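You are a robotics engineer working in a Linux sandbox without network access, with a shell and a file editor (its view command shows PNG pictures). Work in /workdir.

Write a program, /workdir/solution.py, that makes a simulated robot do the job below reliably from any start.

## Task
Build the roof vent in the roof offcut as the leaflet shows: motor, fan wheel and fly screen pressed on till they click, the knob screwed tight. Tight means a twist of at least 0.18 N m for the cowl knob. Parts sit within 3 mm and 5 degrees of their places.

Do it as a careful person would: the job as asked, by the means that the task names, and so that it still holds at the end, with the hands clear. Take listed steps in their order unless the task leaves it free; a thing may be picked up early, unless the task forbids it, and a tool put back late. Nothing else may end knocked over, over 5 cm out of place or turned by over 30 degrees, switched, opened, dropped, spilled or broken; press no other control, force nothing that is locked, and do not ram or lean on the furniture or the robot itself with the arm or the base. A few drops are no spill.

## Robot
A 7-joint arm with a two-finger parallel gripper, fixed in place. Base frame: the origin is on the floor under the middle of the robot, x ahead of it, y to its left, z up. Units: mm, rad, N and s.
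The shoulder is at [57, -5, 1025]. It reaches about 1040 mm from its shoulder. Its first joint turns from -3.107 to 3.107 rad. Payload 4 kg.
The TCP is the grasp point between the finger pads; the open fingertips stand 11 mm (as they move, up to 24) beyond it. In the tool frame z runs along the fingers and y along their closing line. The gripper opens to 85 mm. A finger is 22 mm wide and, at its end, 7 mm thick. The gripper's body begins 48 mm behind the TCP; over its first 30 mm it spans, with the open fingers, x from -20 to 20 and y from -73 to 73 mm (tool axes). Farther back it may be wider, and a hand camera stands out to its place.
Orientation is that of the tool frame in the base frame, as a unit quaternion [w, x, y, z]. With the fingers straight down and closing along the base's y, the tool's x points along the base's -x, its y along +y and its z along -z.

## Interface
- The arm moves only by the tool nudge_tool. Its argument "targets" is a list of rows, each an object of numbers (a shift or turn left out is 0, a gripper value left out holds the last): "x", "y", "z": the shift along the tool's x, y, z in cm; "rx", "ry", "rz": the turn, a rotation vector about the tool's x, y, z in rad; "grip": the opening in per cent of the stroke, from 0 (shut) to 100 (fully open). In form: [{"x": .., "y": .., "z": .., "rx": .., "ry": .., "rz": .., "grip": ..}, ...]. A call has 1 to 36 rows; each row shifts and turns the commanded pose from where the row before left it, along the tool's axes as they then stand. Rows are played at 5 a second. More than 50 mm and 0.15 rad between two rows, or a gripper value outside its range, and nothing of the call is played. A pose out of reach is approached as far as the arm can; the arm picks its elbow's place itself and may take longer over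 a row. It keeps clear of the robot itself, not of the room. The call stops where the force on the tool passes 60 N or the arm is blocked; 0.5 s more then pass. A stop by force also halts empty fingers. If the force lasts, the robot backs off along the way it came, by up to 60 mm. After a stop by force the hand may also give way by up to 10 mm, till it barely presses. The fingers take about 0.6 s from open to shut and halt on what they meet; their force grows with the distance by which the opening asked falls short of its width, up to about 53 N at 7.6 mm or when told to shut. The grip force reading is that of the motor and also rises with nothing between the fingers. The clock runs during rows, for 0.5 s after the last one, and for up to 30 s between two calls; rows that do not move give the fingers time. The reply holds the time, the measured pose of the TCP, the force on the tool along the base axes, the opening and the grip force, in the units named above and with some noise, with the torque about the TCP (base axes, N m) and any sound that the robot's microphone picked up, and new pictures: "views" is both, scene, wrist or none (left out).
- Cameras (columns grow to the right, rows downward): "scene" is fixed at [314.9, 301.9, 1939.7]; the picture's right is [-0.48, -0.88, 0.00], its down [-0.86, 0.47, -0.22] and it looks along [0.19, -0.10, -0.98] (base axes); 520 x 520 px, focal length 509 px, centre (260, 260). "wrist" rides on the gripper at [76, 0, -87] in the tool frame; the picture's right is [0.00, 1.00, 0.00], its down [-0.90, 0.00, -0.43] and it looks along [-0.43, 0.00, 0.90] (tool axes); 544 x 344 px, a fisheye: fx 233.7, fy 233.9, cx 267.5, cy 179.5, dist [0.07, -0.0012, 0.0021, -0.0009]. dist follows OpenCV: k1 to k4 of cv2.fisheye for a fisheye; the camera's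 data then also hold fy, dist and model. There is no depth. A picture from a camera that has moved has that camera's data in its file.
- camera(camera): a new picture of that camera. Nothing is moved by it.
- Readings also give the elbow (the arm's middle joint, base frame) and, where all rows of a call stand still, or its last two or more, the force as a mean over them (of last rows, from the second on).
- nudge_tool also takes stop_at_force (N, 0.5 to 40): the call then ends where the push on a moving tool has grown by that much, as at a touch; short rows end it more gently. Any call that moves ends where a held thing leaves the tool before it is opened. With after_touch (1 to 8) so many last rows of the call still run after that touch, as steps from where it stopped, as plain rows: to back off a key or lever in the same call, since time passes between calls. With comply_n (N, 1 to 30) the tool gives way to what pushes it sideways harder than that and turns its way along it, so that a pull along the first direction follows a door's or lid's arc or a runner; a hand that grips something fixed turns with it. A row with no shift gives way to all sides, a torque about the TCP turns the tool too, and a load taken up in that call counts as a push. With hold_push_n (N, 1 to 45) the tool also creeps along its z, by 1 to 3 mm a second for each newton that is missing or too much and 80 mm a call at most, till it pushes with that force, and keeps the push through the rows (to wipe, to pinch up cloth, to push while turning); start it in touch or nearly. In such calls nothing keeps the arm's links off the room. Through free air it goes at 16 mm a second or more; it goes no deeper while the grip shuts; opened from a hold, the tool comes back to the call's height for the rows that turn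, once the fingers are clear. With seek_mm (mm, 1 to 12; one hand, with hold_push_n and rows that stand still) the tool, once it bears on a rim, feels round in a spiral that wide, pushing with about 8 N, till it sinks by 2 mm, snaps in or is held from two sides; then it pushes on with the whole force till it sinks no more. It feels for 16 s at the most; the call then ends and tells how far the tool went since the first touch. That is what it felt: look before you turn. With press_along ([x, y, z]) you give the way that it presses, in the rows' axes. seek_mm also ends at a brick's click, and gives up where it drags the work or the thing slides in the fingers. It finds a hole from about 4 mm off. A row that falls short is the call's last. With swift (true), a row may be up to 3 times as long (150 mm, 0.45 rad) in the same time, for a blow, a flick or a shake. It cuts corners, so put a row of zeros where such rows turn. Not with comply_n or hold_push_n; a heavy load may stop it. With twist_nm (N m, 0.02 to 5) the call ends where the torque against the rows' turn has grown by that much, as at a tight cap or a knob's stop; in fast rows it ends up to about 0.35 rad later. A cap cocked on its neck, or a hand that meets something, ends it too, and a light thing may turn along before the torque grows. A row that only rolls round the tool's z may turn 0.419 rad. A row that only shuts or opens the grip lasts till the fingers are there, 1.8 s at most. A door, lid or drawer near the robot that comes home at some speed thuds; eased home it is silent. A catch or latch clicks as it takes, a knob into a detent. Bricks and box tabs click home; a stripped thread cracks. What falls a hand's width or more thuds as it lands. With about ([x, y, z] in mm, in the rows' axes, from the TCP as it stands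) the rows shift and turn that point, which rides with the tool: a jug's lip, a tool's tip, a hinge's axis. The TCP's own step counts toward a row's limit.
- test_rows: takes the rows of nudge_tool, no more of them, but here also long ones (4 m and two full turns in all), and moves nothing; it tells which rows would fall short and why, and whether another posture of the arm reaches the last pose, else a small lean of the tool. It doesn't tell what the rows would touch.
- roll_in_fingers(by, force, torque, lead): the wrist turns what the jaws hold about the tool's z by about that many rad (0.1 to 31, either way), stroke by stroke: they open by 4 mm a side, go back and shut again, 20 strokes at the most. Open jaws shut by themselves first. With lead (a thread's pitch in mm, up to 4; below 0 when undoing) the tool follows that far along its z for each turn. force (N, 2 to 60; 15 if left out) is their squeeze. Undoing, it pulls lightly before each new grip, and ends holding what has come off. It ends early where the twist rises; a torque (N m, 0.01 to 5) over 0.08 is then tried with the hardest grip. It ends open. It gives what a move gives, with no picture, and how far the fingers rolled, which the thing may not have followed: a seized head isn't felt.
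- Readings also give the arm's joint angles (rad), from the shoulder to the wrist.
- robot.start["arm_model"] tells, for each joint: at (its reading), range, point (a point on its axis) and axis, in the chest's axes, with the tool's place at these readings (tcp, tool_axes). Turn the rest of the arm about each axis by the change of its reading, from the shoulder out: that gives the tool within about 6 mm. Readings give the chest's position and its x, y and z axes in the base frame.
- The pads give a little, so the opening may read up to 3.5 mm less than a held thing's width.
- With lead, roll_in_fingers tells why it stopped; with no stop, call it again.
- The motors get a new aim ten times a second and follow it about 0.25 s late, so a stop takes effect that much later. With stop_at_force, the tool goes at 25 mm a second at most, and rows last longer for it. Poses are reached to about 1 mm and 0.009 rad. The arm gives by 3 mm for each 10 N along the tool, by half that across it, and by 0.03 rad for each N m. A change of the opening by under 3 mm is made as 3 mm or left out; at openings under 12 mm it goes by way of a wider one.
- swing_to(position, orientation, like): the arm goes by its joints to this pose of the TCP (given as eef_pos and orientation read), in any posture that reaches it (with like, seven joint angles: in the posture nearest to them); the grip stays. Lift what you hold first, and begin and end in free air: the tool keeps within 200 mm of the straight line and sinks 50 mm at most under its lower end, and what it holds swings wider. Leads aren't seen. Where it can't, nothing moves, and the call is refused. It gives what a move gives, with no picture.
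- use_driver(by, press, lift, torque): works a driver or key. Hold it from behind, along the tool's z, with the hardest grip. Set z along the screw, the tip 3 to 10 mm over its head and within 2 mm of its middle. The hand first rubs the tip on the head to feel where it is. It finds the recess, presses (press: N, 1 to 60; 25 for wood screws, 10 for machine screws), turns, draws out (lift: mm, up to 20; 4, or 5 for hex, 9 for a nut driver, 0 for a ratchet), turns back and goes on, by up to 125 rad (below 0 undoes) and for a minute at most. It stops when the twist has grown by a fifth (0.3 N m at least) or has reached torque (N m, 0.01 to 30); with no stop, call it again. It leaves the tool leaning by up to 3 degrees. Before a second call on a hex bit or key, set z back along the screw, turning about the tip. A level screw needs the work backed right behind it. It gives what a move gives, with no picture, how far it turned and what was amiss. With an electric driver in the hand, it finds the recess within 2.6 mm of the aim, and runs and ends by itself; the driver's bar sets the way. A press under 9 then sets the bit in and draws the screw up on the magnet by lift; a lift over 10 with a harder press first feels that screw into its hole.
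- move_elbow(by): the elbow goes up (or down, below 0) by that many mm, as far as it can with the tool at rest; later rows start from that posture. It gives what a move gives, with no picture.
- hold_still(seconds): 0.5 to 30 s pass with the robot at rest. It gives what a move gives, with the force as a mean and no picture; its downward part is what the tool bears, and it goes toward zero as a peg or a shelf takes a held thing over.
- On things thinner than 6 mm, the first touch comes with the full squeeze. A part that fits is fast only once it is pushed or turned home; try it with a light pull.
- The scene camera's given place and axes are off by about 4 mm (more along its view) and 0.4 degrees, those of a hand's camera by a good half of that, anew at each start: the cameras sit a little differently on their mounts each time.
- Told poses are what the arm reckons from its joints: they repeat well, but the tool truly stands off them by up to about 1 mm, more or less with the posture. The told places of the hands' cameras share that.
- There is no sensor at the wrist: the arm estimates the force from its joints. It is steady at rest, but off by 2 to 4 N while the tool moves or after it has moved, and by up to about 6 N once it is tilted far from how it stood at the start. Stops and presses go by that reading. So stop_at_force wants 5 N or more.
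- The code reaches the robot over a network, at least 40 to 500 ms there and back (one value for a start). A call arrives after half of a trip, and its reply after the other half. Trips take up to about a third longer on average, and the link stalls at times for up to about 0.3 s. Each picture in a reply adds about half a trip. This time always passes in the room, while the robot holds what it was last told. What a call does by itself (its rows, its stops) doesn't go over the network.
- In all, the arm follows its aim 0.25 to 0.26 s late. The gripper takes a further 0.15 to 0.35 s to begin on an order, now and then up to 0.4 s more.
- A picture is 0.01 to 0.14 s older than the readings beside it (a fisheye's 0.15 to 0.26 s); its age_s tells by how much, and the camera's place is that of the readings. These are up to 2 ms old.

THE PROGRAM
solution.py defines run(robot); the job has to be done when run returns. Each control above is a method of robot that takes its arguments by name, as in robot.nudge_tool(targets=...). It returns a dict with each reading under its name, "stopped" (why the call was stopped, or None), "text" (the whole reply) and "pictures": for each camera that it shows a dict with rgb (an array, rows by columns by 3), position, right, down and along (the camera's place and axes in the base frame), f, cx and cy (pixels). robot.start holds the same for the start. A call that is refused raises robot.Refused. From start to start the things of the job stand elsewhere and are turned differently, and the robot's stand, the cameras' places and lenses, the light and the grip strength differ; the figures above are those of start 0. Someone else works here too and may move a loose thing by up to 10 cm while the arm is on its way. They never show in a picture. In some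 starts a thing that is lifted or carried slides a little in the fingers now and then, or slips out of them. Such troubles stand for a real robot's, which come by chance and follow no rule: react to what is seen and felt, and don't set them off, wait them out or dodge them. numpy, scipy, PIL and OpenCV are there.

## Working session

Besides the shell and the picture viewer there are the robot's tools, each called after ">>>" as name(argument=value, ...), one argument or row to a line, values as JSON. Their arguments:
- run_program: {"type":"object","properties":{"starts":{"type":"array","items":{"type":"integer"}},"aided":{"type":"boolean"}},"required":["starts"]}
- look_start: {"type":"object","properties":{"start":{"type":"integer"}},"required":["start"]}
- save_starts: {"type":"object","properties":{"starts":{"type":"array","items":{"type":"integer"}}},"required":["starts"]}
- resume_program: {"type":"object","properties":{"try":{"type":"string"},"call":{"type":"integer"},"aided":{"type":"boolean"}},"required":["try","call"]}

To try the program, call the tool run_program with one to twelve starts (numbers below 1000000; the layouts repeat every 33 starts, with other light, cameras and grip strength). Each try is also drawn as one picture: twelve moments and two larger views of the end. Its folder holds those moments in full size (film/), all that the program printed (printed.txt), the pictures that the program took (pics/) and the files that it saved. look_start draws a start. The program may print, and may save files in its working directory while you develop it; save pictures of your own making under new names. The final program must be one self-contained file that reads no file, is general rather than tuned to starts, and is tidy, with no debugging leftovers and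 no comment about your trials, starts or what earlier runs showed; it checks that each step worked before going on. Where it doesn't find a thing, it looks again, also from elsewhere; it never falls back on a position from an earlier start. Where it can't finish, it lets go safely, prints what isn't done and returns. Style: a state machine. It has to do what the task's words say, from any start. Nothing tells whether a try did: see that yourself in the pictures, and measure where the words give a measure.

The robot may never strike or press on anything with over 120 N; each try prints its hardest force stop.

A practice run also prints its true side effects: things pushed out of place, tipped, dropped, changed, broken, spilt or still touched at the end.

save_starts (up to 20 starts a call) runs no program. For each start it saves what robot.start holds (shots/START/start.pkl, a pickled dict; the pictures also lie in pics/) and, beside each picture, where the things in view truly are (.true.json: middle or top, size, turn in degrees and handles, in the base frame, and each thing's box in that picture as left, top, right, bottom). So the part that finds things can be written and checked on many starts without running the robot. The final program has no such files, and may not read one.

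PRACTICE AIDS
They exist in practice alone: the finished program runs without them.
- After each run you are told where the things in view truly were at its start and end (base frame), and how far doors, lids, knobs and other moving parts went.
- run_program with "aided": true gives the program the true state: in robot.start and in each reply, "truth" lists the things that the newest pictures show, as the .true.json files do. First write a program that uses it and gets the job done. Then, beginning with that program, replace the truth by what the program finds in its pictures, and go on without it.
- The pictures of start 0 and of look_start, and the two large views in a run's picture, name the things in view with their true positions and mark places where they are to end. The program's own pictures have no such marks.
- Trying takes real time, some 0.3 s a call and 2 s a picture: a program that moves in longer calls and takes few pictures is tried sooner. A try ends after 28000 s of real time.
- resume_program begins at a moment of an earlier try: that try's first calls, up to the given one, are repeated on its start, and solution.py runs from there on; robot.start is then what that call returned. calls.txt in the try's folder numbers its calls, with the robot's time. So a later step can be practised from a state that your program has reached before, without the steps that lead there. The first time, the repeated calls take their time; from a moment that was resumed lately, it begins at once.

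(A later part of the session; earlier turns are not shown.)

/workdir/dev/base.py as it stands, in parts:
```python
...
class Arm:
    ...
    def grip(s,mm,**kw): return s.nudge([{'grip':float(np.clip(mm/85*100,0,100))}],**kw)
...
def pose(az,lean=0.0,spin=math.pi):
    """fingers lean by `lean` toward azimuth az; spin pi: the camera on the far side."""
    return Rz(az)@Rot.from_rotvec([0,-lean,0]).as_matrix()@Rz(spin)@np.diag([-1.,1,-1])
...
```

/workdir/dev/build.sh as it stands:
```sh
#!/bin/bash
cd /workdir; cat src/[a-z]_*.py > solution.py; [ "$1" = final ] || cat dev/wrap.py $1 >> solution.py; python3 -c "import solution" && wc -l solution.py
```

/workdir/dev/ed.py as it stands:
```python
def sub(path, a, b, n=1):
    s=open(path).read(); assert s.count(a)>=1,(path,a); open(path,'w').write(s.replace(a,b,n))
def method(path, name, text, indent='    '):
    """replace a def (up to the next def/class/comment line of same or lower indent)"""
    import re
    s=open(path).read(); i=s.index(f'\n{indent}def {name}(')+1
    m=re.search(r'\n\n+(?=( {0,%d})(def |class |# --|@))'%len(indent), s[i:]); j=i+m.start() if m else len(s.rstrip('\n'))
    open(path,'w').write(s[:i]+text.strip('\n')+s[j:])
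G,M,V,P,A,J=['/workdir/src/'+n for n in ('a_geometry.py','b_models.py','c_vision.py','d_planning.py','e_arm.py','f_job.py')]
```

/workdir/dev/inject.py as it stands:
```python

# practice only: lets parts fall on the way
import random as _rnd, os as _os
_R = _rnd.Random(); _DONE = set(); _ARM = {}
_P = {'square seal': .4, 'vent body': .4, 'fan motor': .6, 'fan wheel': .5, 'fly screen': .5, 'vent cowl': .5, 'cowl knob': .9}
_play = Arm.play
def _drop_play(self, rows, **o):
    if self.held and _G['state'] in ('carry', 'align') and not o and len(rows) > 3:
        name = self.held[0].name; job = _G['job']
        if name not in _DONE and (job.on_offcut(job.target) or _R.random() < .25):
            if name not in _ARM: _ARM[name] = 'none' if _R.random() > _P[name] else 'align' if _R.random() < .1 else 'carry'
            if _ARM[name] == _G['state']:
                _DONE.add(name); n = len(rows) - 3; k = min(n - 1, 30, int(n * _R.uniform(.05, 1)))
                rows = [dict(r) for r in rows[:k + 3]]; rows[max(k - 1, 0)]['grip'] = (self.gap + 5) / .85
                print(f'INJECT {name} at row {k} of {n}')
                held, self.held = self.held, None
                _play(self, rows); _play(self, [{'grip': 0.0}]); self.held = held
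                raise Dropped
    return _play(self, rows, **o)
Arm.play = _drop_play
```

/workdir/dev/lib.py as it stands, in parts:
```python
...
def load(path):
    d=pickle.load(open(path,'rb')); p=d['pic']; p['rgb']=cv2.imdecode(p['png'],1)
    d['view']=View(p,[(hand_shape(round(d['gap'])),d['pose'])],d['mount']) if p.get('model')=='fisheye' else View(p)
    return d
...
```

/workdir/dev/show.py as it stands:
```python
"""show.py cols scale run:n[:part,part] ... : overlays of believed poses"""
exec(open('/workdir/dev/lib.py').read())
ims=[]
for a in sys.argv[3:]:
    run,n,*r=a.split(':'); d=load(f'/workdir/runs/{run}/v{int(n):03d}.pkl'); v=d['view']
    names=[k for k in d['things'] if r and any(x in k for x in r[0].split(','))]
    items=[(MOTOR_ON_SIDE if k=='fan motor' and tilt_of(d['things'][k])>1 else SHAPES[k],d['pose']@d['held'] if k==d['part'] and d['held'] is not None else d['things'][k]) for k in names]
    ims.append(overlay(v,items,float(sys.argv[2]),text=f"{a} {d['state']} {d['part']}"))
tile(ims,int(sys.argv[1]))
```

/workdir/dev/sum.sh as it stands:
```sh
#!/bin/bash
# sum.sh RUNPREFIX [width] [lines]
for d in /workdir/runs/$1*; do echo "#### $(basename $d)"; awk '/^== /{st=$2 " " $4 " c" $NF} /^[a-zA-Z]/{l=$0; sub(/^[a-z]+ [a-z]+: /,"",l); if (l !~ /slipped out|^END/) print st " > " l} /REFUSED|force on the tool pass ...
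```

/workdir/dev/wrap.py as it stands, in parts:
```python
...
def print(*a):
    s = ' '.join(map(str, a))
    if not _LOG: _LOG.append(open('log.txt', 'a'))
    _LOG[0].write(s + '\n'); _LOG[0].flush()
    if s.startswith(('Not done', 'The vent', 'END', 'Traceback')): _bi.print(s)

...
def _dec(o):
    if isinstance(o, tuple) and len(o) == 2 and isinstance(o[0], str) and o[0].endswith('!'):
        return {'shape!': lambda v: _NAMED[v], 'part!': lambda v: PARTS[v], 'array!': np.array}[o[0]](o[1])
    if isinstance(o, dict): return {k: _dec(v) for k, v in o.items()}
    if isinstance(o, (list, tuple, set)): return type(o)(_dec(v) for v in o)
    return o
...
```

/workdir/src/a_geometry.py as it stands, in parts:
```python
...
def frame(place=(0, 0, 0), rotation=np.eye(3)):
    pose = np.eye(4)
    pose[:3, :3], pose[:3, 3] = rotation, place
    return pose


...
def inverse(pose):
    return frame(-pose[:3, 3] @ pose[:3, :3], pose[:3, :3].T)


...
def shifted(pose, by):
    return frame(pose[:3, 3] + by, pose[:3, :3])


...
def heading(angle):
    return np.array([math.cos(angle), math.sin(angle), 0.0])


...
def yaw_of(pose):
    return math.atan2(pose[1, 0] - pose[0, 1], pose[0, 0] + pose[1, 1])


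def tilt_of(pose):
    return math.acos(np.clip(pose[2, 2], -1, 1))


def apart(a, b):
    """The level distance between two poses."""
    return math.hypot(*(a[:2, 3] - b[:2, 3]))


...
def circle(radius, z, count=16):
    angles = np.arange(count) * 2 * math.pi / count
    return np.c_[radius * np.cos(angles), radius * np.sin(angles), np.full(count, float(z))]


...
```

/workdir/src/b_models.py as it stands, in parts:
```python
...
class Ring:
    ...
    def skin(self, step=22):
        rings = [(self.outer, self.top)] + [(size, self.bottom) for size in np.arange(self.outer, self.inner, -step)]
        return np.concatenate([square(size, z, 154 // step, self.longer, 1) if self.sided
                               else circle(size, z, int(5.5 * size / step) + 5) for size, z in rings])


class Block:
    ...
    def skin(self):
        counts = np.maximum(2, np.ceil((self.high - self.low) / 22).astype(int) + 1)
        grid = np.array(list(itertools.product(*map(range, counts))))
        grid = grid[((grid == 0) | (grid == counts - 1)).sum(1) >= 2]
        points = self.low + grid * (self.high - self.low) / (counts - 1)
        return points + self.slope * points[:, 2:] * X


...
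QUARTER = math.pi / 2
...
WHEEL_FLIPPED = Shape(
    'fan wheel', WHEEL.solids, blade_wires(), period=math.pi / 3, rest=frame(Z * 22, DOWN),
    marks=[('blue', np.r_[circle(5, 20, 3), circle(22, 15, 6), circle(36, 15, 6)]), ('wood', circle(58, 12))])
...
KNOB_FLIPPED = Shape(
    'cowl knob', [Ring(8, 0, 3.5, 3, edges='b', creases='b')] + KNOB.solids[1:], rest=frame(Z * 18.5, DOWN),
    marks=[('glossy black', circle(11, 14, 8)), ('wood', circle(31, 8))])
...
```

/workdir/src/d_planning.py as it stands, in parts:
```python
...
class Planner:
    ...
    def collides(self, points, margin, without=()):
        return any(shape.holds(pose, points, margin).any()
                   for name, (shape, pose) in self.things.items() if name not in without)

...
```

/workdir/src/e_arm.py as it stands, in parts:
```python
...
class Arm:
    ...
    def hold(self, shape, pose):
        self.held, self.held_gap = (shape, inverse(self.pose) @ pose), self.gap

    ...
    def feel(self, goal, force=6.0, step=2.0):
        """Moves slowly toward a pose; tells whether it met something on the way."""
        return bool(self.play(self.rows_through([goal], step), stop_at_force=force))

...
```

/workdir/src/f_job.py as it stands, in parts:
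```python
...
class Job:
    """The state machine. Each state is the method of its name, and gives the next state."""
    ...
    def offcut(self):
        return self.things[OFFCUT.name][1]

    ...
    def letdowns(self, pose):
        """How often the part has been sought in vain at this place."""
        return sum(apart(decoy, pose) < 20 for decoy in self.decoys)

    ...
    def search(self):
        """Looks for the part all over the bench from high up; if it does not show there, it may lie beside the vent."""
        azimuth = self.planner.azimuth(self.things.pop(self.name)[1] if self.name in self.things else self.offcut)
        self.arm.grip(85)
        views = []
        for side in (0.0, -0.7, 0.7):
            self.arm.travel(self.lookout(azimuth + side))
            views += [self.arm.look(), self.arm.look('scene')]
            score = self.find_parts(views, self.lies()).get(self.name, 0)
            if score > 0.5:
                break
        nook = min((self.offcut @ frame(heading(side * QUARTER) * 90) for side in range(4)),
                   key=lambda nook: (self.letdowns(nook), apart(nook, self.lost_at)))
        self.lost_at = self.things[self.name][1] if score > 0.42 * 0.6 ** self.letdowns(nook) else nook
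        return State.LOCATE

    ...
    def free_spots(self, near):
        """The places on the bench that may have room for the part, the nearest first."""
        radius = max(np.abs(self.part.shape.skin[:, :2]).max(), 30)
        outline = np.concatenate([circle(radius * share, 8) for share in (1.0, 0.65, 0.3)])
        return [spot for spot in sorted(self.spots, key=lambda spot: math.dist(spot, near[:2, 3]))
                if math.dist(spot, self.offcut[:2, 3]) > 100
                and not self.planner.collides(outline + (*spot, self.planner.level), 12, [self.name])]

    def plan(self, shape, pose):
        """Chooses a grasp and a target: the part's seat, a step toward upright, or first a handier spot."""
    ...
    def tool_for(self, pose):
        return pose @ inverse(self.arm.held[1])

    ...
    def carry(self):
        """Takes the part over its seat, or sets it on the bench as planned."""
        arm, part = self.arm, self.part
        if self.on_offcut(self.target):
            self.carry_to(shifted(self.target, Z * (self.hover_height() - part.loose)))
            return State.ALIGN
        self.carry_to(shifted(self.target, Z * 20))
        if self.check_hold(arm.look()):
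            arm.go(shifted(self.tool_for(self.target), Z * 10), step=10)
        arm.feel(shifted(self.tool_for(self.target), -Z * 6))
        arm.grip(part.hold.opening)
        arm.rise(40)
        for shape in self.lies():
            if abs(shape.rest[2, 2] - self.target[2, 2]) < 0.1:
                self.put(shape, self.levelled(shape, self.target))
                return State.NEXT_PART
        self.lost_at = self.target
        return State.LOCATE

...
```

View /tmp/a.png

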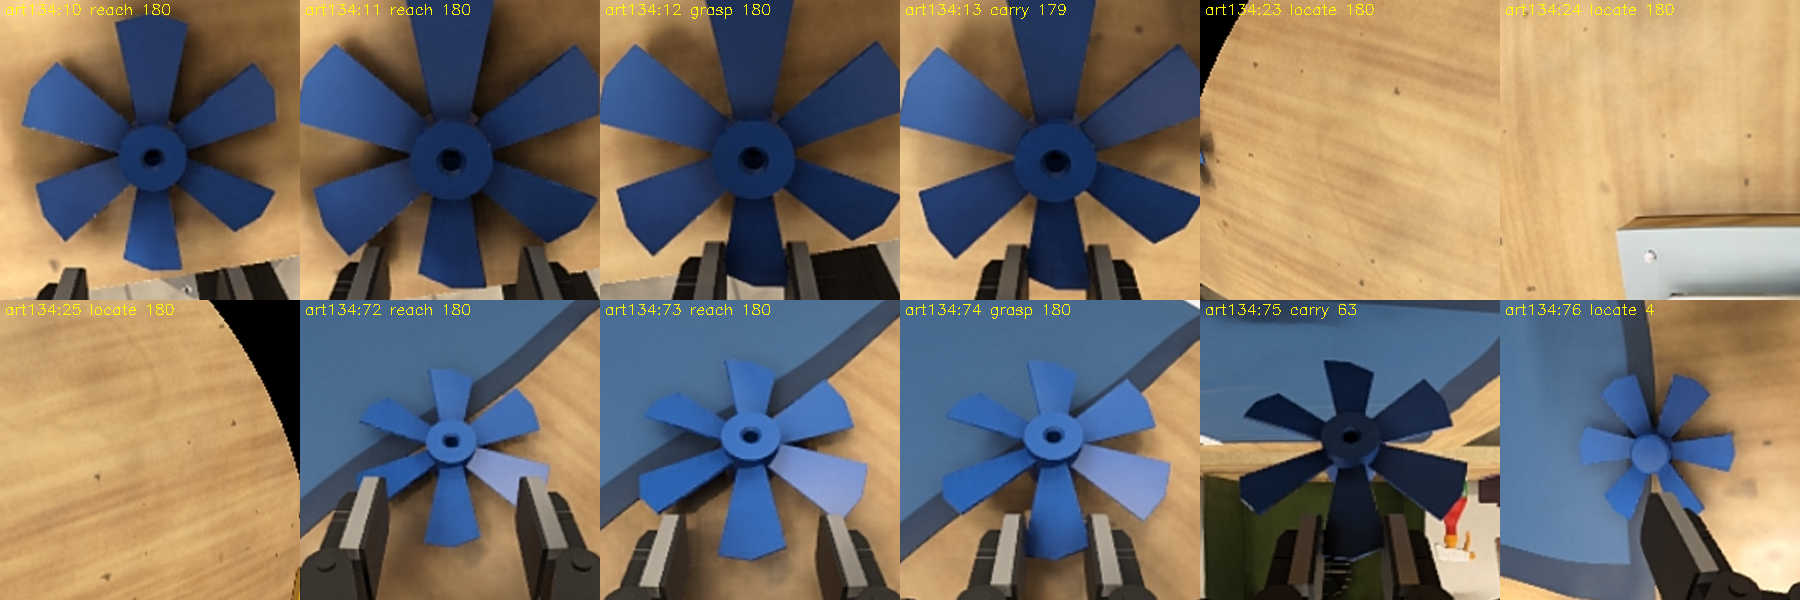

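```bash
cd /workdir; cat > /tmp/e.py <<'E'
exec(open('/workdir/dev/ed.py').read())
sub(J,"""        arm.feel(shifted(self.tool_for(self.target), -Z * 6))
        arm.grip(part.hold.opening)
""","""        by_blade = arm.held[0] is WHEEL_FLIPPED     # that hold does not bear being pressed on the bench
        arm.feel(shifted(self.tool_for(self.target), Z * (2 if by_blade else -6)))
        arm.grip(part.hold.opening)
""")
sub(J,"""        nook = min((self.offcut @ frame(heading(side * QUARTER) * 90) for side in range(4)),
                   key=lambda nook: (self.letdowns(nook), apart(nook, self.lost_at)))
        self.lost_at = self.things[self.name][1] if score > 0.42 * 0.6 ** self.letdowns(nook) else nook
""","""        nooks = [self.offcut @ frame(heading(side * QUARTER) * 90) for side in range(4)]
        if score > 0.42 * 0.8 ** sum(map(self.letdowns, nooks)):
            self.lost_at = self.things[self.name][1]
        else:
            self.lost_at = min(nooks, key=lambda nook: (self.letdowns(nook), apart(nook, self.lost_at)))
""")
E
python3 /tmp/e.py; dev/build.sh
cat > dev/replan.py <<'E'
"""replan.py RUN:CALL[:state] ... : plans again from a snapshot"""
import sys,glob,pickle,time,os,types
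sys.path.insert(0,'/workdir'); os.chdir('/tmp'); import solution as S, numpy as np, math
s0=pickle.load(open('/workdir/shots/0/start.pkl','rb'))
for a in sys.argv[1:]:
    run,call,*st=a.split(':'); f=sorted(glob.glob(f'/workdir/runs/{run}/s{int(call):04d}_{(st+[""])[0]}*.pkl'))[0]
    snap=pickle.load(open(f,'rb')); j=S.Job(types.SimpleNamespace(start=s0))
    for tag,o in (('job',j),('arm',j.arm),('planner',j.planner)): vars(o).update({k:v for k,v in S._dec(snap[tag]).items() if k in vars(o)})
    j.things=j.planner.things; shape,pose=j.things[j.name]
    if a.startswith('025_start125'): shape,pose=S.KNOB_FLIPPED,pose@S.KNOB_FLIPPED.rest
    t=time.time(); p=j.plan(shape,pose); print(a,j.name,pose[:3,3].round(),'spots',len(j.spots),len(j.free_spots(pose)),f'{time.time()-t:.1f}s')
    if p:
        for T in (pose@p[0],p[1]@p[0]): print('   ',T[:3,3].round(),f'lean {math.pi-S.tilt_of(T):.2f}')
        print('    target',p[1][:3,3].round(),round(math.degrees(S.yaw_of(p[1]))),'tilt',round(S.tilt_of(p[1]),2),'in offcut',(S.inverse(j.offcut)@p[1])[:2,3].round())
E
ls runs/025_start130/*approach* runs/025_start125/s04[01]*; python3 dev/replan.py 025_start125:408:approach 025_start130:94:approach 025_start130:126:approach 025_start134:71:approach
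```

```text
1794 solution.py
runs/025_start125/s0401_locate.pkl
runs/025_start125/s0408_approach.pkl
runs/025_start125/s0411_locate.pkl
runs/025_start125/s0418_approach.pkl
runs/025_start130/s0022_approach.pkl
runs/025_start130/s0045_approach.pkl
runs/025_start130/s0071_approach.pkl
runs/025_start130/s0094_approach.pkl
runs/025_start130/s0113_approach.pkl
runs/025_start130/s0116_approach.pkl
runs/025_start130/s0126_approach.pkl
runs/025_start130/s0145_approach.pkl
runs/025_start130/s0148_approach.pkl
runs/025_start130/s0158_approach.pkl
runs/025_start130/s0176_approach.pkl
runs/025_start130/s0179_approach.pkl
runs/025_start130/s0189_approach.pkl
runs/025_start130/s0208_approach.pkl
runs/025_start130/s0211_approach.pkl
runs/025_start130/s0221_approach.pkl
runs/025_start130/s0238_approach.pkl
runs/025_start130/s0241_approach.pkl
runs/025_start130/s0251_approach.pkl
runs/025_start130/s0269_approach.pkl
runs/025_start130/s0272_approach.pkl
runs/025_start130/s0282_approach.pkl
runs/025_start130/s0301_approach.pkl
runs/025_start130/s0304_approach.pkl
runs/025_start130/s0314_approach.pkl
runs/025_start130/s0333_approach.pkl
runs/025_start130/s0336_approach.pkl
runs/025_start130/s0346_approach.pkl
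runs/025_start130/s0365_approach.pkl
runs/025_start130/s0368_approach.pkl
runs/025_start130/s0378_approach.pkl
runs/025_start130/s0397_approach.pkl
runs/025_start130/s0400_approach.pkl
runs/025_start130/s0410_approach.pkl
runs/025_start130/s0429_approach.pkl
runs/025_start130/s0432_approach.pkl
runs/025_start130/s0442_approach.pkl
runs/025_start130/s0460_approach.pkl
runs/025_start130/s0463_approach.pkl
runs/025_start130/s0473_approach.pkl
runs/025_start130/s0491_approach.pkl
runs/025_start130/s0494_approach.pkl
runs/025_start130/s0504_approach.pkl
runs/025_start130/s0523_approach.pkl
runs/025_start130/s0526_approach.pkl
runs/025_start130/s0536_approach.pkl
runs/025_start130/s0555_approach.pkl
runs/025_start130/s0558_approach.pkl
025_start125:408:approach cowl knob [269. 165. 869.] spots 37 32 3.2s
    [269. 165. 876.] lean 0.00
    [406. 148. 876.] lean 0.00
    target [406. 148. 869.] 0 tilt 3.14 in offcut [-174. -182.]
025_start130:94:approach vent body [621. 257. 896.] spots 28 15 0.1s
    [636. 205. 943.] lean 0.15
    [585. 398. 899.] lean 0.00
    target [572. 448. 849.] 0 tilt 0.0 in offcut [-42. 198.]
025_start130:126:approach vent body [577. 440. 860.] spots 28 15 0.1s
    [527. 454. 910.] lean 0.02
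    [523. 433. 900.] lean 0.16
    target [572. 448. 849.] 90 tilt 0.0 in offcut [-42. 198.]
025_start134:71:approach vent body [669. 156. 898.] spots 28 13 0.1s
    [650. 199. 951.] lean 0.16
    [543. 345. 900.] lean 0.00
    target [592. 358. 850.] 90 tilt 0.0 in offcut [-73. 209.]
```

```bash
cd /workdir; cat > /tmp/e.py <<'E'
exec(open('/workdir/dev/ed.py').read())
method(J,'free_spots','''
    def free_spots(self, near):
        """The places on the bench that may have room for the part; near and roomy ones first."""
        radius = max(np.abs(self.part.shape.skin[:, :2]).max(), 30)
        outline = np.concatenate([circle(radius * share, 8) for share in (1.0, 0.65, 0.3)])

        def crowded(spot, margin):
            return self.planner.collides(outline + (*spot, self.planner.level), margin, [self.name])

        return sorted((spot for spot in self.spots if math.dist(spot, self.offcut[:2, 3]) > 100 and not crowded(spot, 12)),
                      key=lambda spot: math.dist(spot, near[:2, 3]) + 80 * crowded(spot, 35))
''')
E
python3 /tmp/e.py; dev/build.sh; python3 dev/replan.py 025_start125:408:approach 025_start130:94:approach 025_start134:71:approach; dev/build.sh dev/inject.py; du -sh runs; rm -f runs/0[01]*/v*.pkl runs/021*/v*.pkl
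```

```text
1797 solution.py
025_start125:408:approach cowl knob [269. 165. 869.] spots 37 32 3.2s
    [269. 165. 876.] lean 0.00
    [406. 148. 876.] lean 0.00
    target [406. 148. 869.] 0 tilt 3.14 in offcut [-174. -182.]
025_start130:94:approach vent body [621. 257. 896.] spots 28 15 0.1s
    [636. 205. 943.] lean 0.15
    [595. 422. 899.] lean 0.00
    target [602. 472. 849.] -23 tilt 0.0 in offcut [-12. 222.]
025_start134:71:approach vent body [669. 156. 898.] spots 28 13 0.1s
    [650. 199. 951.] lean 0.16
    [583. 406. 900.] lean 0.00
    target [634. 399. 850.] 68 tilt 0.0 in offcut [-31. 250.]
1817 solution.py
1.3G	runs
```

>>> run_program(
  starts=[136,137,138,139,140,141,142,143,144,145,146,166],
  aided=true,
)

```text
start 136: the program ran to its end; ended at 1524 s after 565 calls; force stops 0; side effects: none; picture: runs/027_start136/film.png
truly, at the start (base frame, mm): square seal middle [534.0, 495.0, 854.0], turned -95.0 degrees; vent body middle [701.0, 517.0, 876.0], turned -94.0 degrees; vent cowl middle [700.0, 0.0, 870.0], turned -90.0 degrees; fan motor middle [710.0, -149.0, 864.0], turned 13.0 degrees; fan wheel middle [490.0, 342.0, 861.0], turned 72.0 degrees; fly screen middle [517.0, 46.0, 886.0], turned 94.0 degrees; cowl knob middle [530.0, -147.0, 859.0], turned 70.0 degrees
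truly, at the end (base frame, mm): vent body middle [665.0, 250.0, 908.0], turned -90.0 degrees; vent cowl middle [665.0, 249.0, 967.0], turned -67.0 degrees; cowl knob middle [637.0, 165.0, 902.0], turned 102.0 degrees; fabric swatch middle [1100.0, -168.0, 852.0], its own corners [[1000.0, -119.0, 851.0], [1001.0, -119.0, 854.0], [1200.0, -124.0, 853.0], [1199.0, -122.0, 851.0]], 51% lying open; dust mask middle [1050.0, -480.0, 882.0], turned 20.0 degrees; fabric swatch middle [1100.0, 72.0, 852.0], its own corners [[1000.0, 121.0, 851.0], [1001.0, 121.0, 854.0], [1200.0, 116.0, 853.0], [1199.0, 118.0, 851.0]], 51% lying open; lining carpet piece middle [702.0, -432.0, 851.0], its own corners [[580.0, -307.0, 854.0], [575.0, -545.0, 851.0], [816.0, -552.0, 852.0], [821.0, -313.0, 851.0]], 100% lying open
Not done (it was not seen for certain): cowl knob.
END t 1523.7 calls 565 pictures 197

start 137: the program ran to its end; ended at 1467 s after 776 calls; force stops 0; side effects: none; picture: runs/027_start137/film.png
truly, at the start (base frame, mm): square seal middle [467.0, 425.0, 854.0], turned 88.0 degrees; vent body middle [691.0, 577.0, 876.0], turned 40.0 degrees; vent cowl middle [685.0, -163.0, 870.0], turned 172.0 degrees; fan motor middle [616.0, 411.0, 864.0], turned -54.0 degrees; fan wheel middle [438.0, 122.0, 861.0], turned -39.0 degrees; fly screen middle [474.0, -17.0, 886.0], turned 3.0 degrees; cowl knob middle [512.0, -163.0, 859.0], turned 4.0 degrees; roof offcut middle [615.0, 200.0, 870.0], turned -90.0 degrees
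truly, at the end (base frame, mm): square seal middle [615.0, 199.0, 894.0], turned 0.0 degrees; vent body middle [615.0, 200.0, 908.0], turned 0.0 degrees; vent cowl middle [615.0, 199.0, 967.0], turned -144.0 degrees; cowl knob middle [615.0, 200.0, 997.0], turned -79.0 degrees; roof offcut middle [615.0, 200.0, 870.0], turned -90.0 degrees; vent leaflet middle [835.0, 200.0, 983.0], turned -88.0 degrees
The vent is built.
END t 1466.5 calls 776 pictures 200

start 138: the program ran to its end; ended at 976 s after 460 calls; force stops 0; side effects: none; picture: runs/027_start138/film.png
truly, at the start (base frame, mm): square seal middle [458.0, 351.0, 854.0], turned 179.0 degrees; vent body middle [648.0, 393.0, 876.0], turned -102.0 degrees; vent cowl middle [771.0, -261.0, 870.0], turned -91.0 degrees; fan motor middle [582.0, -86.0, 864.0], turned 44.0 degrees; fan wheel middle [428.0, 114.0, 861.0], turned -156.0 degrees; fly screen middle [427.0, -127.0, 886.0], turned 26.0 degrees; cowl knob middle [519.0, -311.0, 859.0], turned -164.0 degrees; roof offcut middle [615.0, 100.0, 870.0], turned -90.0 degrees
truly, at the end (base frame, mm): vent body middle [615.0, 100.0, 908.0], turned -91.0 degrees; vent cowl middle [615.0, 100.0, 967.0], turned -66.0 degrees; cowl knob middle [615.0, 100.0, 997.0], turned -75.0 degrees; roof offcut middle [615.0, 100.0, 870.0], turned -90.0 degrees; vent leaflet middle [849.0, 100.0, 983.0], turned -90.0 degrees
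The vent is built.
END t 975.8 calls 460 pictures 110

start 139: the program ran to its end; ended at 972 s after 547 calls; force stops 0; side effects: none; picture: runs/027_start139/film.png
truly, at the start (base frame, mm): square seal middle [469.0, 400.0, 854.0], turned -168.0 degrees; vent body middle [679.0, 513.0, 876.0], turned -58.0 degrees; vent cowl middle [633.0, -107.0, 870.0], turned -94.0 degrees; fan motor middle [546.0, -263.0, 864.0], turned -65.0 degrees; fan wheel middle [420.0, 145.0, 861.0], turned -46.0 degrees; fly screen middle [462.0, -58.0, 886.0], turned -95.0 degrees; cowl knob middle [408.0, -211.0, 859.0], turned -132.0 degrees; roof offcut middle [615.0, 150.0, 870.0], turned -90.0 degrees
truly, at the end (base frame, mm): vent body middle [616.0, 149.0, 908.0], turned -90.0 degrees; vent cowl middle [616.0, 148.0, 967.0], turned -71.0 degrees; cowl knob middle [616.0, 149.0, 997.0], turned 88.0 degrees; roof offcut middle [615.0, 150.0, 870.0], turned -90.0 degrees; vent leaflet middle [849.0, 150.0, 983.0], turned -90.0 degrees
The vent is built.
END t 972.4 calls 547 pictures 133

start 140: the program ran to its end; ended at 1055 s after 546 calls; force stops 0; side effects: none; picture: runs/027_start140/film.png
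truly, at the start (base frame, mm): square seal middle [571.0, 460.0, 854.0], turned 109.0 degrees; vent body middle [811.0, 486.0, 876.0], turned 2.0 degrees; vent cowl middle [654.0, -217.0, 870.0], turned -151.0 degrees; fan motor middle [508.0, 141.0, 864.0], turned -123.0 degrees; fan wheel middle [480.0, 295.0, 861.0], turned 22.0 degrees; fly screen middle [463.0, -143.0, 886.0], turned 95.0 degrees; cowl knob middle [455.0, 12.0, 859.0], turned -25.0 degrees
truly, at the end (base frame, mm): square seal middle [665.0, 150.0, 894.0], turned 0.0 degrees; vent body middle [665.0, 150.0, 908.0], turned -1.0 degrees; vent cowl middle [665.0, 149.0, 967.0], turned -130.0 degrees; cowl knob middle [665.0, 150.0, 997.0], turned -171.0 degrees; roof offcut middle [665.0, 150.0, 870.0], turned -90.0 degrees; vent leaflet middle [899.0, 150.0, 983.0], turned -90.0 degrees
The vent is built.
END t 1055.1 calls 546 pictures 128

start 141: the program ran to its end; ended at 967 s after 539 calls; force stops 1, the hardest at 60 N; side effects: none; picture: runs/027_start141/film.png
truly, at the start (base frame, mm): square seal middle [539.0, 525.0, 854.0], turned 174.0 degrees; vent body middle [749.0, 490.0, 876.0], turned 67.0 degrees; vent cowl middle [671.0, -64.0, 870.0], turned -87.0 degrees; fan motor middle [469.0, 213.0, 864.0], turned -148.0 degrees; fan wheel middle [510.0, 369.0, 861.0], turned 156.0 degrees; fly screen middle [476.0, -166.0, 886.0], turned 52.0 degrees; cowl knob middle [443.0, -315.0, 859.0], turned -94.0 degrees; roof offcut middle [665.0, 150.0, 870.0], turned -90.0 degrees
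truly, at the end (base frame, mm): vent body middle [665.0, 150.0, 908.0], turned 89.0 degrees; vent cowl middle [665.0, 150.0, 967.0], turned 32.0 degrees; cowl knob middle [665.0, 150.0, 997.0], turned -48.0 degrees; roof offcut middle [665.0, 150.0, 870.0], turned -90.0 degrees; vent leaflet middle [899.0, 150.0, 983.0], turned -90.0 degrees
The vent is built.
END t 966.6 calls 539 pictures 134

start 142: the program ran to its end; ended at 1387 s after 754 calls; force stops 0; side effects: none; picture: runs/027_start142/film.png
truly, at the start (base frame, mm): square seal middle [503.0, 429.0, 854.0], turned -106.0 degrees; vent body middle [706.0, 508.0, 876.0], turned 53.0 degrees; vent cowl middle [681.0, -109.0, 870.0], turned -79.0 degrees; fan motor middle [487.0, 23.0, 864.0], turned 12.0 degrees; fan wheel middle [476.0, 130.0, 861.0], turned -170.0 degrees; fly screen middle [487.0, -94.0, 886.0], turned -131.0 degrees; cowl knob middle [522.0, -226.0, 859.0], turned 157.0 degrees
truly, at the end (base frame, mm): vent body middle [665.0, 150.0, 908.0], turned -1.0 degrees; vent cowl middle [665.0, 151.0, 967.0], turned -60.0 degrees; cowl knob middle [665.0, 150.0, 997.0], turned 70.0 degrees; roof offcut middle [665.0, 150.0, 870.0], turned -90.0 degrees; vent leaflet middle [899.0, 150.0, 983.0], turned -90.0 degrees
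The vent is built.
END t 1386.5 calls 754 pictures 193

start 143: the program ran to its end; ended at 682 s after 391 calls; force stops 0; side effects: none; picture: runs/027_start143/film.png
truly, at the start (base frame, mm): square seal middle [554.0, 444.0, 854.0], turned -5.0 degrees; vent body middle [769.0, 479.0, 876.0], turned -59.0 degrees; vent cowl middle [682.0, -72.0, 870.0], turned -88.0 degrees; fan motor middle [584.0, -226.0, 864.0], turned 14.0 degrees; fan wheel middle [483.0, 54.0, 861.0], turned 174.0 degrees; fly screen middle [474.0, -271.0, 886.0], turned -168.0 degrees; cowl knob middle [487.0, -81.0, 859.0], turned -20.0 degrees; roof offcut middle [665.0, 150.0, 870.0], turned -90.0 degrees
truly, at the end (base frame, mm): vent body middle [665.0, 150.0, 908.0], turned -91.0 degrees; vent cowl middle [666.0, 150.0, 967.0], turned -67.0 degrees; cowl knob middle [665.0, 150.0, 997.0], turned -19.0 degrees; roof offcut middle [665.0, 150.0, 870.0], turned -90.0 degrees; vent leaflet middle [899.0, 150.0, 983.0], turned -90.0 degrees
The vent is built.
END t 682.0 calls 391 pictures 86

start 144: the program ran to its end; ended at 883 s after 352 calls; force stops 0; side effects: vent motor on the floor; picture: runs/027_start144/film.png
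truly, at the start (base frame, mm): square seal middle [445.0, 429.0, 854.0], turned -86.0 degrees; vent body middle [633.0, 400.0, 876.0], turned -1.0 degrees; vent cowl middle [626.0, -61.0, 870.0], turned -91.0 degrees; fan motor middle [467.0, 223.0, 864.0], turned 110.0 degrees; fan wheel middle [440.0, 87.0, 861.0], turned 75.0 degrees; fly screen middle [414.0, -67.0, 886.0], turned 92.0 degrees; cowl knob middle [652.0, -229.0, 859.0], turned 62.0 degrees; roof offcut middle [615.0, 150.0, 870.0], turned -90.0 degrees
truly, at the end (base frame, mm): square seal middle [615.0, 150.0, 894.0], turned -90.0 degrees; vent body middle [616.0, 150.0, 908.0], turned 0.0 degrees; vent cowl middle [626.0, -61.0, 870.0], turned -91.0 degrees; fan wheel middle [440.0, 87.0, 861.0], turned 75.0 degrees; fly screen middle [414.0, -67.0, 886.0], turned 92.0 degrees; cowl knob middle [652.0, -229.0, 859.0], turned 62.0 degrees; roof offcut middle [615.0, 150.0, 870.0], turned -90.0 degrees
Not done (it was not seen for certain): fan motor, fan wheel, fly screen, vent cowl, cowl knob.
END t 883.4 calls 352 pictures 152

start 145: the program ran to its end; ended at 963 s after 408 calls; force stops 0; side effects: none; picture: runs/027_start145/film.png
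truly, at the start (base frame, mm): square seal middle [399.0, 450.0, 854.0], turned -91.0 degrees; vent body middle [589.0, 631.0, 876.0], turned 32.0 degrees; vent cowl middle [574.0, -2.0, 870.0], turned 156.0 degrees; fan motor middle [387.0, 135.0, 864.0], turned -14.0 degrees; fan wheel middle [382.0, 258.0, 861.0], turned -82.0 degrees; fly screen middle [370.0, 16.0, 886.0], turned -85.0 degrees; cowl knob middle [347.0, -145.0, 859.0], turned -87.0 degrees; roof offcut middle [565.0, 250.0, 870.0], turned -90.0 degrees
truly, at the end (base frame, mm): vent body middle [565.0, 250.0, 908.0], turned -1.0 degrees; vent cowl middle [566.0, 250.0, 967.0], turned -167.0 degrees; cowl knob middle [565.0, 250.0, 997.0], turned -50.0 degrees; roof offcut middle [565.0, 250.0, 870.0], turned -90.0 degrees; vent leaflet middle [799.0, 250.0, 983.0], turned -90.0 degrees
The vent is built.
END t 962.9 calls 408 pictures 98

start 146: the program ran to its end; ended at 1063 s after 376 calls; force stops 0; side effects: none; picture: runs/027_start146/film.png
truly, at the start (base frame, mm): square seal middle [570.0, 393.0, 854.0], turned -178.0 degrees; vent body middle [741.0, 354.0, 876.0], turned -86.0 degrees; vent cowl middle [742.0, -165.0, 870.0], turned -79.0 degrees; fan motor middle [550.0, 32.0, 864.0], turned -144.0 degrees; fan wheel middle [536.0, 217.0, 861.0], turned -95.0 degrees; fly screen middle [566.0, -101.0, 886.0], turned -85.0 degrees; cowl knob middle [577.0, -220.0, 859.0], turned -121.0 degrees
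truly, at the end (base frame, mm): vent body middle [715.0, 100.0, 908.0], turned -90.0 degrees; vent cowl middle [742.0, -165.0, 870.0], turned -79.0 degrees; fan motor middle [568.0, 13.0, 864.0], turned 12.0 degrees; fan wheel middle [536.0, 217.0, 861.0], turned -95.0 degrees; fly screen middle [566.0, -101.0, 886.0], turned -85.0 degrees; cowl knob middle [577.0, -220.0, 859.0], turned -121.0 degrees; roof offcut middle [715.0, 100.0, 870.0], turned -90.0 degrees; vent leaflet middle [949.0, 100.0, 983.0], turned -90.0 degrees
Not done (it is not where it was): fan motor, fan wheel, fly screen, vent cowl, cowl knob.
END t 1063.0 calls 376 pictures 147

start 166: the program ran to its end; ended at 714 s after 259 calls; force stops 0; side effects: none; picture: runs/027_start166/film.png
truly, at the start (base frame, mm): square seal middle [358.0, 555.0, 854.0], turned 105.0 degrees; vent body middle [597.0, 614.0, 876.0], turned 121.0 degrees; vent cowl middle [680.0, -103.0, 870.0], turned 139.0 degrees; fan motor middle [369.0, 136.0, 864.0], turned 158.0 degrees; fan wheel middle [314.0, 296.0, 861.0], turned -46.0 degrees; fly screen middle [375.0, 31.0, 886.0], turned 178.0 degrees; cowl knob middle [510.0, -72.0, 859.0], turned 41.0 degrees; roof offcut middle [515.0, 250.0, 870.0], turned -90.0 degrees
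truly, at the end (base frame, mm): vent body middle [515.0, 251.0, 908.0], turned 90.0 degrees; vent cowl middle [680.0, -103.0, 870.0], turned 139.0 degrees; fan motor middle [369.0, 136.0, 864.0], turned 158.0 degrees; fan wheel middle [314.0, 296.0, 861.0], turned -46.0 degrees; fly screen middle [375.0, 31.0, 886.0], turned 178.0 degrees; cowl knob middle [510.0, -72.0, 859.0], turned 41.0 degrees; vent leaflet middle [735.0, 266.0, 983.0], turned -89.0 degrees; roof offcut middle [515.0, 250.0, 870.0], turned -90.0 degrees; fabric swatch middle [950.0, 72.0, 852.0], its own corners [[850.0, 121.0, 851.0], [851.0, 121.0, 854.0], [1050.0, 116.0, 853.0], [1049.0, 118.0, 851.0]], 51% lying open
Not done (no grasp has room and is in reach): fan motor, fan wheel, fly screen, vent cowl, cowl knob.
END t 714.3 calls 259 pictures 107
```

```bash
cd /workdir; for s in 136 144 146 166; do dev/sum.sh 027_start$s 165 16; done
```

```text
#### 027_start136
align body c60 > INJECT vent body at row 1 of 2
locate body c65 > it was not seen for certain
locate body c65 > FOUND v022 LOCATE nothing | true ([665, 250, 908], 0)
locate body c72 > FOUND v025 NEXT_PART c[665.7 250.1 907.9] yaw 0.4 tilt 0 | true [665, 250, 908] yaw -90 tilt 0 err [ 0.7 0.1 -0.1]
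approach motor c97 > it is not where it was
locate motor c100 > FOUND v034 APPROACH c[ 650.7 -204. 864.1] yaw -151.7 tilt 90 | true [651, -205, 864] yaw 119 tilt 90 err [-0.3 1. 0.1]
carry wheel c176 > INJECT fan wheel at row 7 of 12
locate wheel c180 > FOUND v054 APPROACH c[537. 281.9 872.6] yaw 36.9 tilt 146.2 | true [531, 282, 879] yaw 42 tilt 34 err [ 6. -0.1 -6.4]
grasp wheel c195 > the grip missed
locate wheel c199 > FOUND v060 APPROACH c[547.3 284.3 886.6] yaw 7.3 tilt 39.9 | true [547, 284, 886] yaw 10 tilt 41 err [0.3 0.3 0.6]
carry screen c258 > INJECT fly screen at row 9 of 13
locate screen c262 > FOUND v075 APPROACH c[615.5 186.6 947.6] yaw -0.9 tilt 25.8 | true [615, 185, 949] yaw 120 tilt 27 err [ 0.5 1.6 -1.4]
carry knob c347 > INJECT cowl knob at row 14 of 20
locate knob c351 > FOUND v097 APPROACH c[637.4 164.5 902.3] yaw -0.6 tilt 34.1 | true [637, 165, 902] yaw 102 tilt 21 err [ 0.4 -0.5 0.3]
approach knob c358 > no grasp has room and is in reach
locate knob c361 > FOUND v101 APPROACH c[637.7 164.4 902.2] yaw 0.2 tilt 31.6 | true [637, 165, 902] yaw 102 tilt 21 err [ 0.7 -0.6 0.2]
#### 027_start144
carry seal c34 > INJECT square seal at row 4 of 16
locate seal c38 > FOUND v014 APPROACH c[486.5 361.9 854.4] yaw 5.1 tilt 0 | true [487, 362, 854] yaw -85 tilt 0 err [-0.5 -0.1 0.4]
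align body c83 > INJECT vent body at row 1 of 2
locate body c88 > FOUND v029 NEXT_PART c[614.9 150.7 908.5] yaw -0.3 tilt 0 | true [616, 150, 908] yaw 0 tilt 0 err [-1.1 0.7 0.5]
carry motor c108 > INJECT fan motor at row 16 of 29
locate motor c112 > it was not seen for certain
locate motor c112 > FOUND v036 SEARCH nothing | true ([417, 346, 14], 90)
search motor c119 > FOUND v042 LOCATE c[ 679.7 -378.3 871.7] yaw 0 tilt 0
locate motor c129 > it was not seen for certain
locate motor c129 > FOUND v045 SEARCH nothing | true None
search motor c136 > FOUND v051 LOCATE c[ 679.5 -377.9 871.7] yaw 0 tilt 0
locate motor c146 > it was not seen for certain
locate motor c146 > FOUND v054 SEARCH nothing | true None
search motor c154 > FOUND v060 LOCATE c[744.5 353.5 871.7] yaw 0 tilt 0
locate motor c164 > it was not seen for certain
locate motor c164 > FOUND v063 SEARCH nothing | true None
#### 027_start146
reach seal c25 > it has been moved
approach seal c27 > it is not where it was
locate seal c30 > FOUND v013 APPROACH c[530. 472.6 853.7] yaw 1.5 tilt 0 | true [530, 473, 854] yaw -179 tilt 0 err [-0. -0.4 -0.3]
carry seal c50 > INJECT square seal at row 17 of 19
locate seal c54 > FOUND v020 APPROACH c[710.8 107.6 893.7] yaw 0.6 tilt 0 | true [711, 108, 894] yaw -180 tilt 0 err [-0.2 -0.4 -0.3]
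carry body c100 > INJECT vent body at row 0 of 13
locate body c104 > FOUND v034 NEXT_PART c[745.1 342.1 875.8] yaw 9.9 tilt 0 | true [745, 343, 876] yaw -80 tilt 0 err [ 0.1 -0.9 -0.2]
carry motor c169 > INJECT fan motor at row 11 of 19
locate motor c173 > FOUND v054 APPROACH c[568.5 12.2 864. ] yaw -77.2 tilt 90 | true [568, 13, 864] yaw 12 tilt 90 err [ 0.5 -0.8 -0. ]
approach motor c180 > no grasp has room and is in reach
locate motor c183 > FOUND v058 APPROACH c[568.7 11.9 864. ] yaw -77.2 tilt 90 | true [568, 13, 864] yaw 12 tilt 90 err [ 0.7 -1.1 -0. ]
approach motor c190 > no grasp has room and is in reach
locate motor c193 > FOUND v062 APPROACH c[568.5 11.9 864. ] yaw -76.9 tilt 90 | true [568, 13, 864] yaw 12 tilt 90 err [ 0.5 -1.1 -0. ]
approach motor c200 > no grasp has room and is in reach
locate motor c203 > FOUND v066 APPROACH c[568.6 11.8 864. ] yaw -77.3 tilt 90 | true [568, 13, 864] yaw 12 tilt 90 err [ 0.6 -1.2 -0. ]
approach motor c210 > no grasp has room and is in reach
#### 027_start166
approach motor c73 > no grasp has room and is in reach
locate motor c76 > FOUND v025 APPROACH c[368.6 135.8 864.2] yaw 158.5 tilt 90 | true [369, 136, 864] yaw 158 tilt 90 err [-0.4 -0.2 0.2]
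approach motor c83 > no grasp has room and is in reach
locate motor c86 > it was not seen for certain
locate motor c86 > FOUND v029 LOCATE nothing | true ([369, 136, 864], 90)
locate motor c93 > FOUND v032 APPROACH c[368.6 135.9 864.2] yaw 159 tilt 90 | true [369, 136, 864] yaw 158 tilt 90 err [-0.4 -0.1 0.2]
approach motor c100 > no grasp has room and is in reach
locate motor c103 > FOUND v036 APPROACH c[368.6 135.9 864.2] yaw 158.5 tilt 90 | true [369, 136, 864] yaw 158 tilt 90 err [-0.4 -0.1 0.2]
approach motor c110 > no grasp has room and is in reach
locate motor c113 > it was not seen for certain
locate motor c113 > FOUND v040 SEARCH nothing | true ([369, 136, 864], 90)
search motor c120 > FOUND v044 LOCATE c[370.9 150.9 871.2] yaw 0 tilt 0 | true [369, 136, 864] yaw 158 tilt 90 err [ 1.9 14.9 7.2]
locate motor c127 > it was not seen for certain
locate motor c127 > FOUND v047 SEARCH nothing | true ([369, 136, 864], 90)
search motor c134 > FOUND v053 LOCATE c[369.9 146. 871.2] yaw 0 tilt 0 | true [369, 136, 864] yaw 158 tilt 90 err [ 0.9 10. 7.2]
locate motor c144 > it was not seen for certain
```

```bash
cd /workdir; for s in 137 138 139 140 141 142 143 145; do dev/sum.sh 027_start$s 150 30 | grep -v FOUND; done
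```

```text
#### 027_start137
carry seal c38 > INJECT square seal at row 6 of 15
carry body c85 > INJECT vent body at row 7 of 17
locate body c89 > it was not seen for certain
approach motor c154 > it is not where it was
carry motor c214 > INJECT fan motor at row 10 of 11
carry wheel c278 > INJECT fan wheel at row 6 of 12
locate wheel c282 > it was not seen for certain
carry screen c399 > INJECT fly screen at row 1 of 13
carry knob c489 > INJECT cowl knob at row 6 of 19
reach knob c503 > it has been moved
approach knob c505 > it is not where it was
finish knob c774 > The vent is built.
#### 027_start138
carry seal c37 :: REAL SLIP
carry body c84 > INJECT vent body at row 2 of 14
carry motor c170 > INJECT fan motor at row 3 of 11
carry cowl c353 > INJECT vent cowl at row 18 of 19
carry knob c376 > INJECT cowl knob at row 13 of 22
finish knob c458 > The vent is built.
#### 027_start139
carry seal c38 > INJECT square seal at row 12 of 14
carry motor c146 > INJECT fan motor at row 2 of 19
align wheel c213 > INJECT fan wheel at row 0 of 2
carry knob c316 > INJECT cowl knob at row 14 of 20
finish knob c545 > The vent is built.
#### 027_start140
carry seal c35 > INJECT square seal at row 17 of 18
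carry screen c188 > INJECT fly screen at row 16 of 17
carry knob c278 > INJECT cowl knob at row 5 of 14
finish knob c544 > The vent is built.
#### 027_start141
carry seal c34 > INJECT square seal at row 3 of 17
carry body c83 > INJECT vent body at row 9 of 16
carry body c107 :: REAL SLIP
carry wheel c253 > INJECT fan wheel at row 9 of 14
grasp wheel c272 :: REAL SLIP
grasp wheel c272 > the grip missed
locate wheel c276 > it was not seen for certain
press wheel c363 :: [376] t653 nudge 1 p[664.4, 150.1, 964.9] F[-4.1, -2.5, 3.5] gap 0 q[0.2, 0.8, -0.2, 0.9, 0.2, 1.4, -0.1] stopped in row 1: the fo
carry cowl c434 > INJECT vent cowl at row 8 of 14
finish knob c537 > The vent is built.
#### 027_start142
reach body c50 > it has been moved
approach body c52 > it is not where it was
carry body c77 > INJECT vent body at row 9 of 20
carry wheel c207 > INJECT fan wheel at row 4 of 11
locate wheel c211 > it was not seen for certain
carry screen c494 > INJECT fly screen at row 6 of 15
carry knob c581 > INJECT cowl knob at row 18 of 20
locate knob c585 > it was not seen for certain
finish knob c752 > The vent is built.
#### 027_start143
carry seal c35 > INJECT square seal at row 2 of 15
carry motor c106 > INJECT fan motor at row 0 of 1
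carry knob c291 > INJECT cowl knob at row 2 of 15
finish knob c389 > The vent is built.
#### 027_start145
align seal c35 > INJECT square seal at row 0 of 2
align body c61 > INJECT vent body at row 0 of 2
locate body c66 > it was not seen for certain
carry wheel c148 > INJECT fan wheel at row 0 of 10
carry screen c211 > INJECT fly screen at row 1 of 15
carry cowl c272 > INJECT vent cowl at row 6 of 14
carry knob c323 > INJECT cowl knob at row 5 of 21
finish knob c406 > The vent is built.
```

```bash
cd /workdir; python3 dev/show.py 3 1.1 027_start166:22:motor 027_start166:23:motor 027_start166:24:motor 027_start146:55:motor 027_start146:56:motor 027_start146:57:motor 027_start136:95 027_start136:96 027_start136:98:knob; python3 - <<'E'
import pickle
d=pickle.load(open('/workdir/runs/027_start166/v022.pkl','rb'))
for k,p in d['things'].items(): print(k,p[:3,3].round())
E
```

```text
roof offcut [515. 250. 850.]
leaflet [633. 278. 852.]
vent cowl [672. -88. 850.]
fly screen [369.  46. 850.]
square seal [515. 250. 890.]
fan wheel [308. 310. 850.]
vent body [515. 250. 882.]
cowl knob [504. -57. 850.]
fan motor [382. 143. 864.]
```

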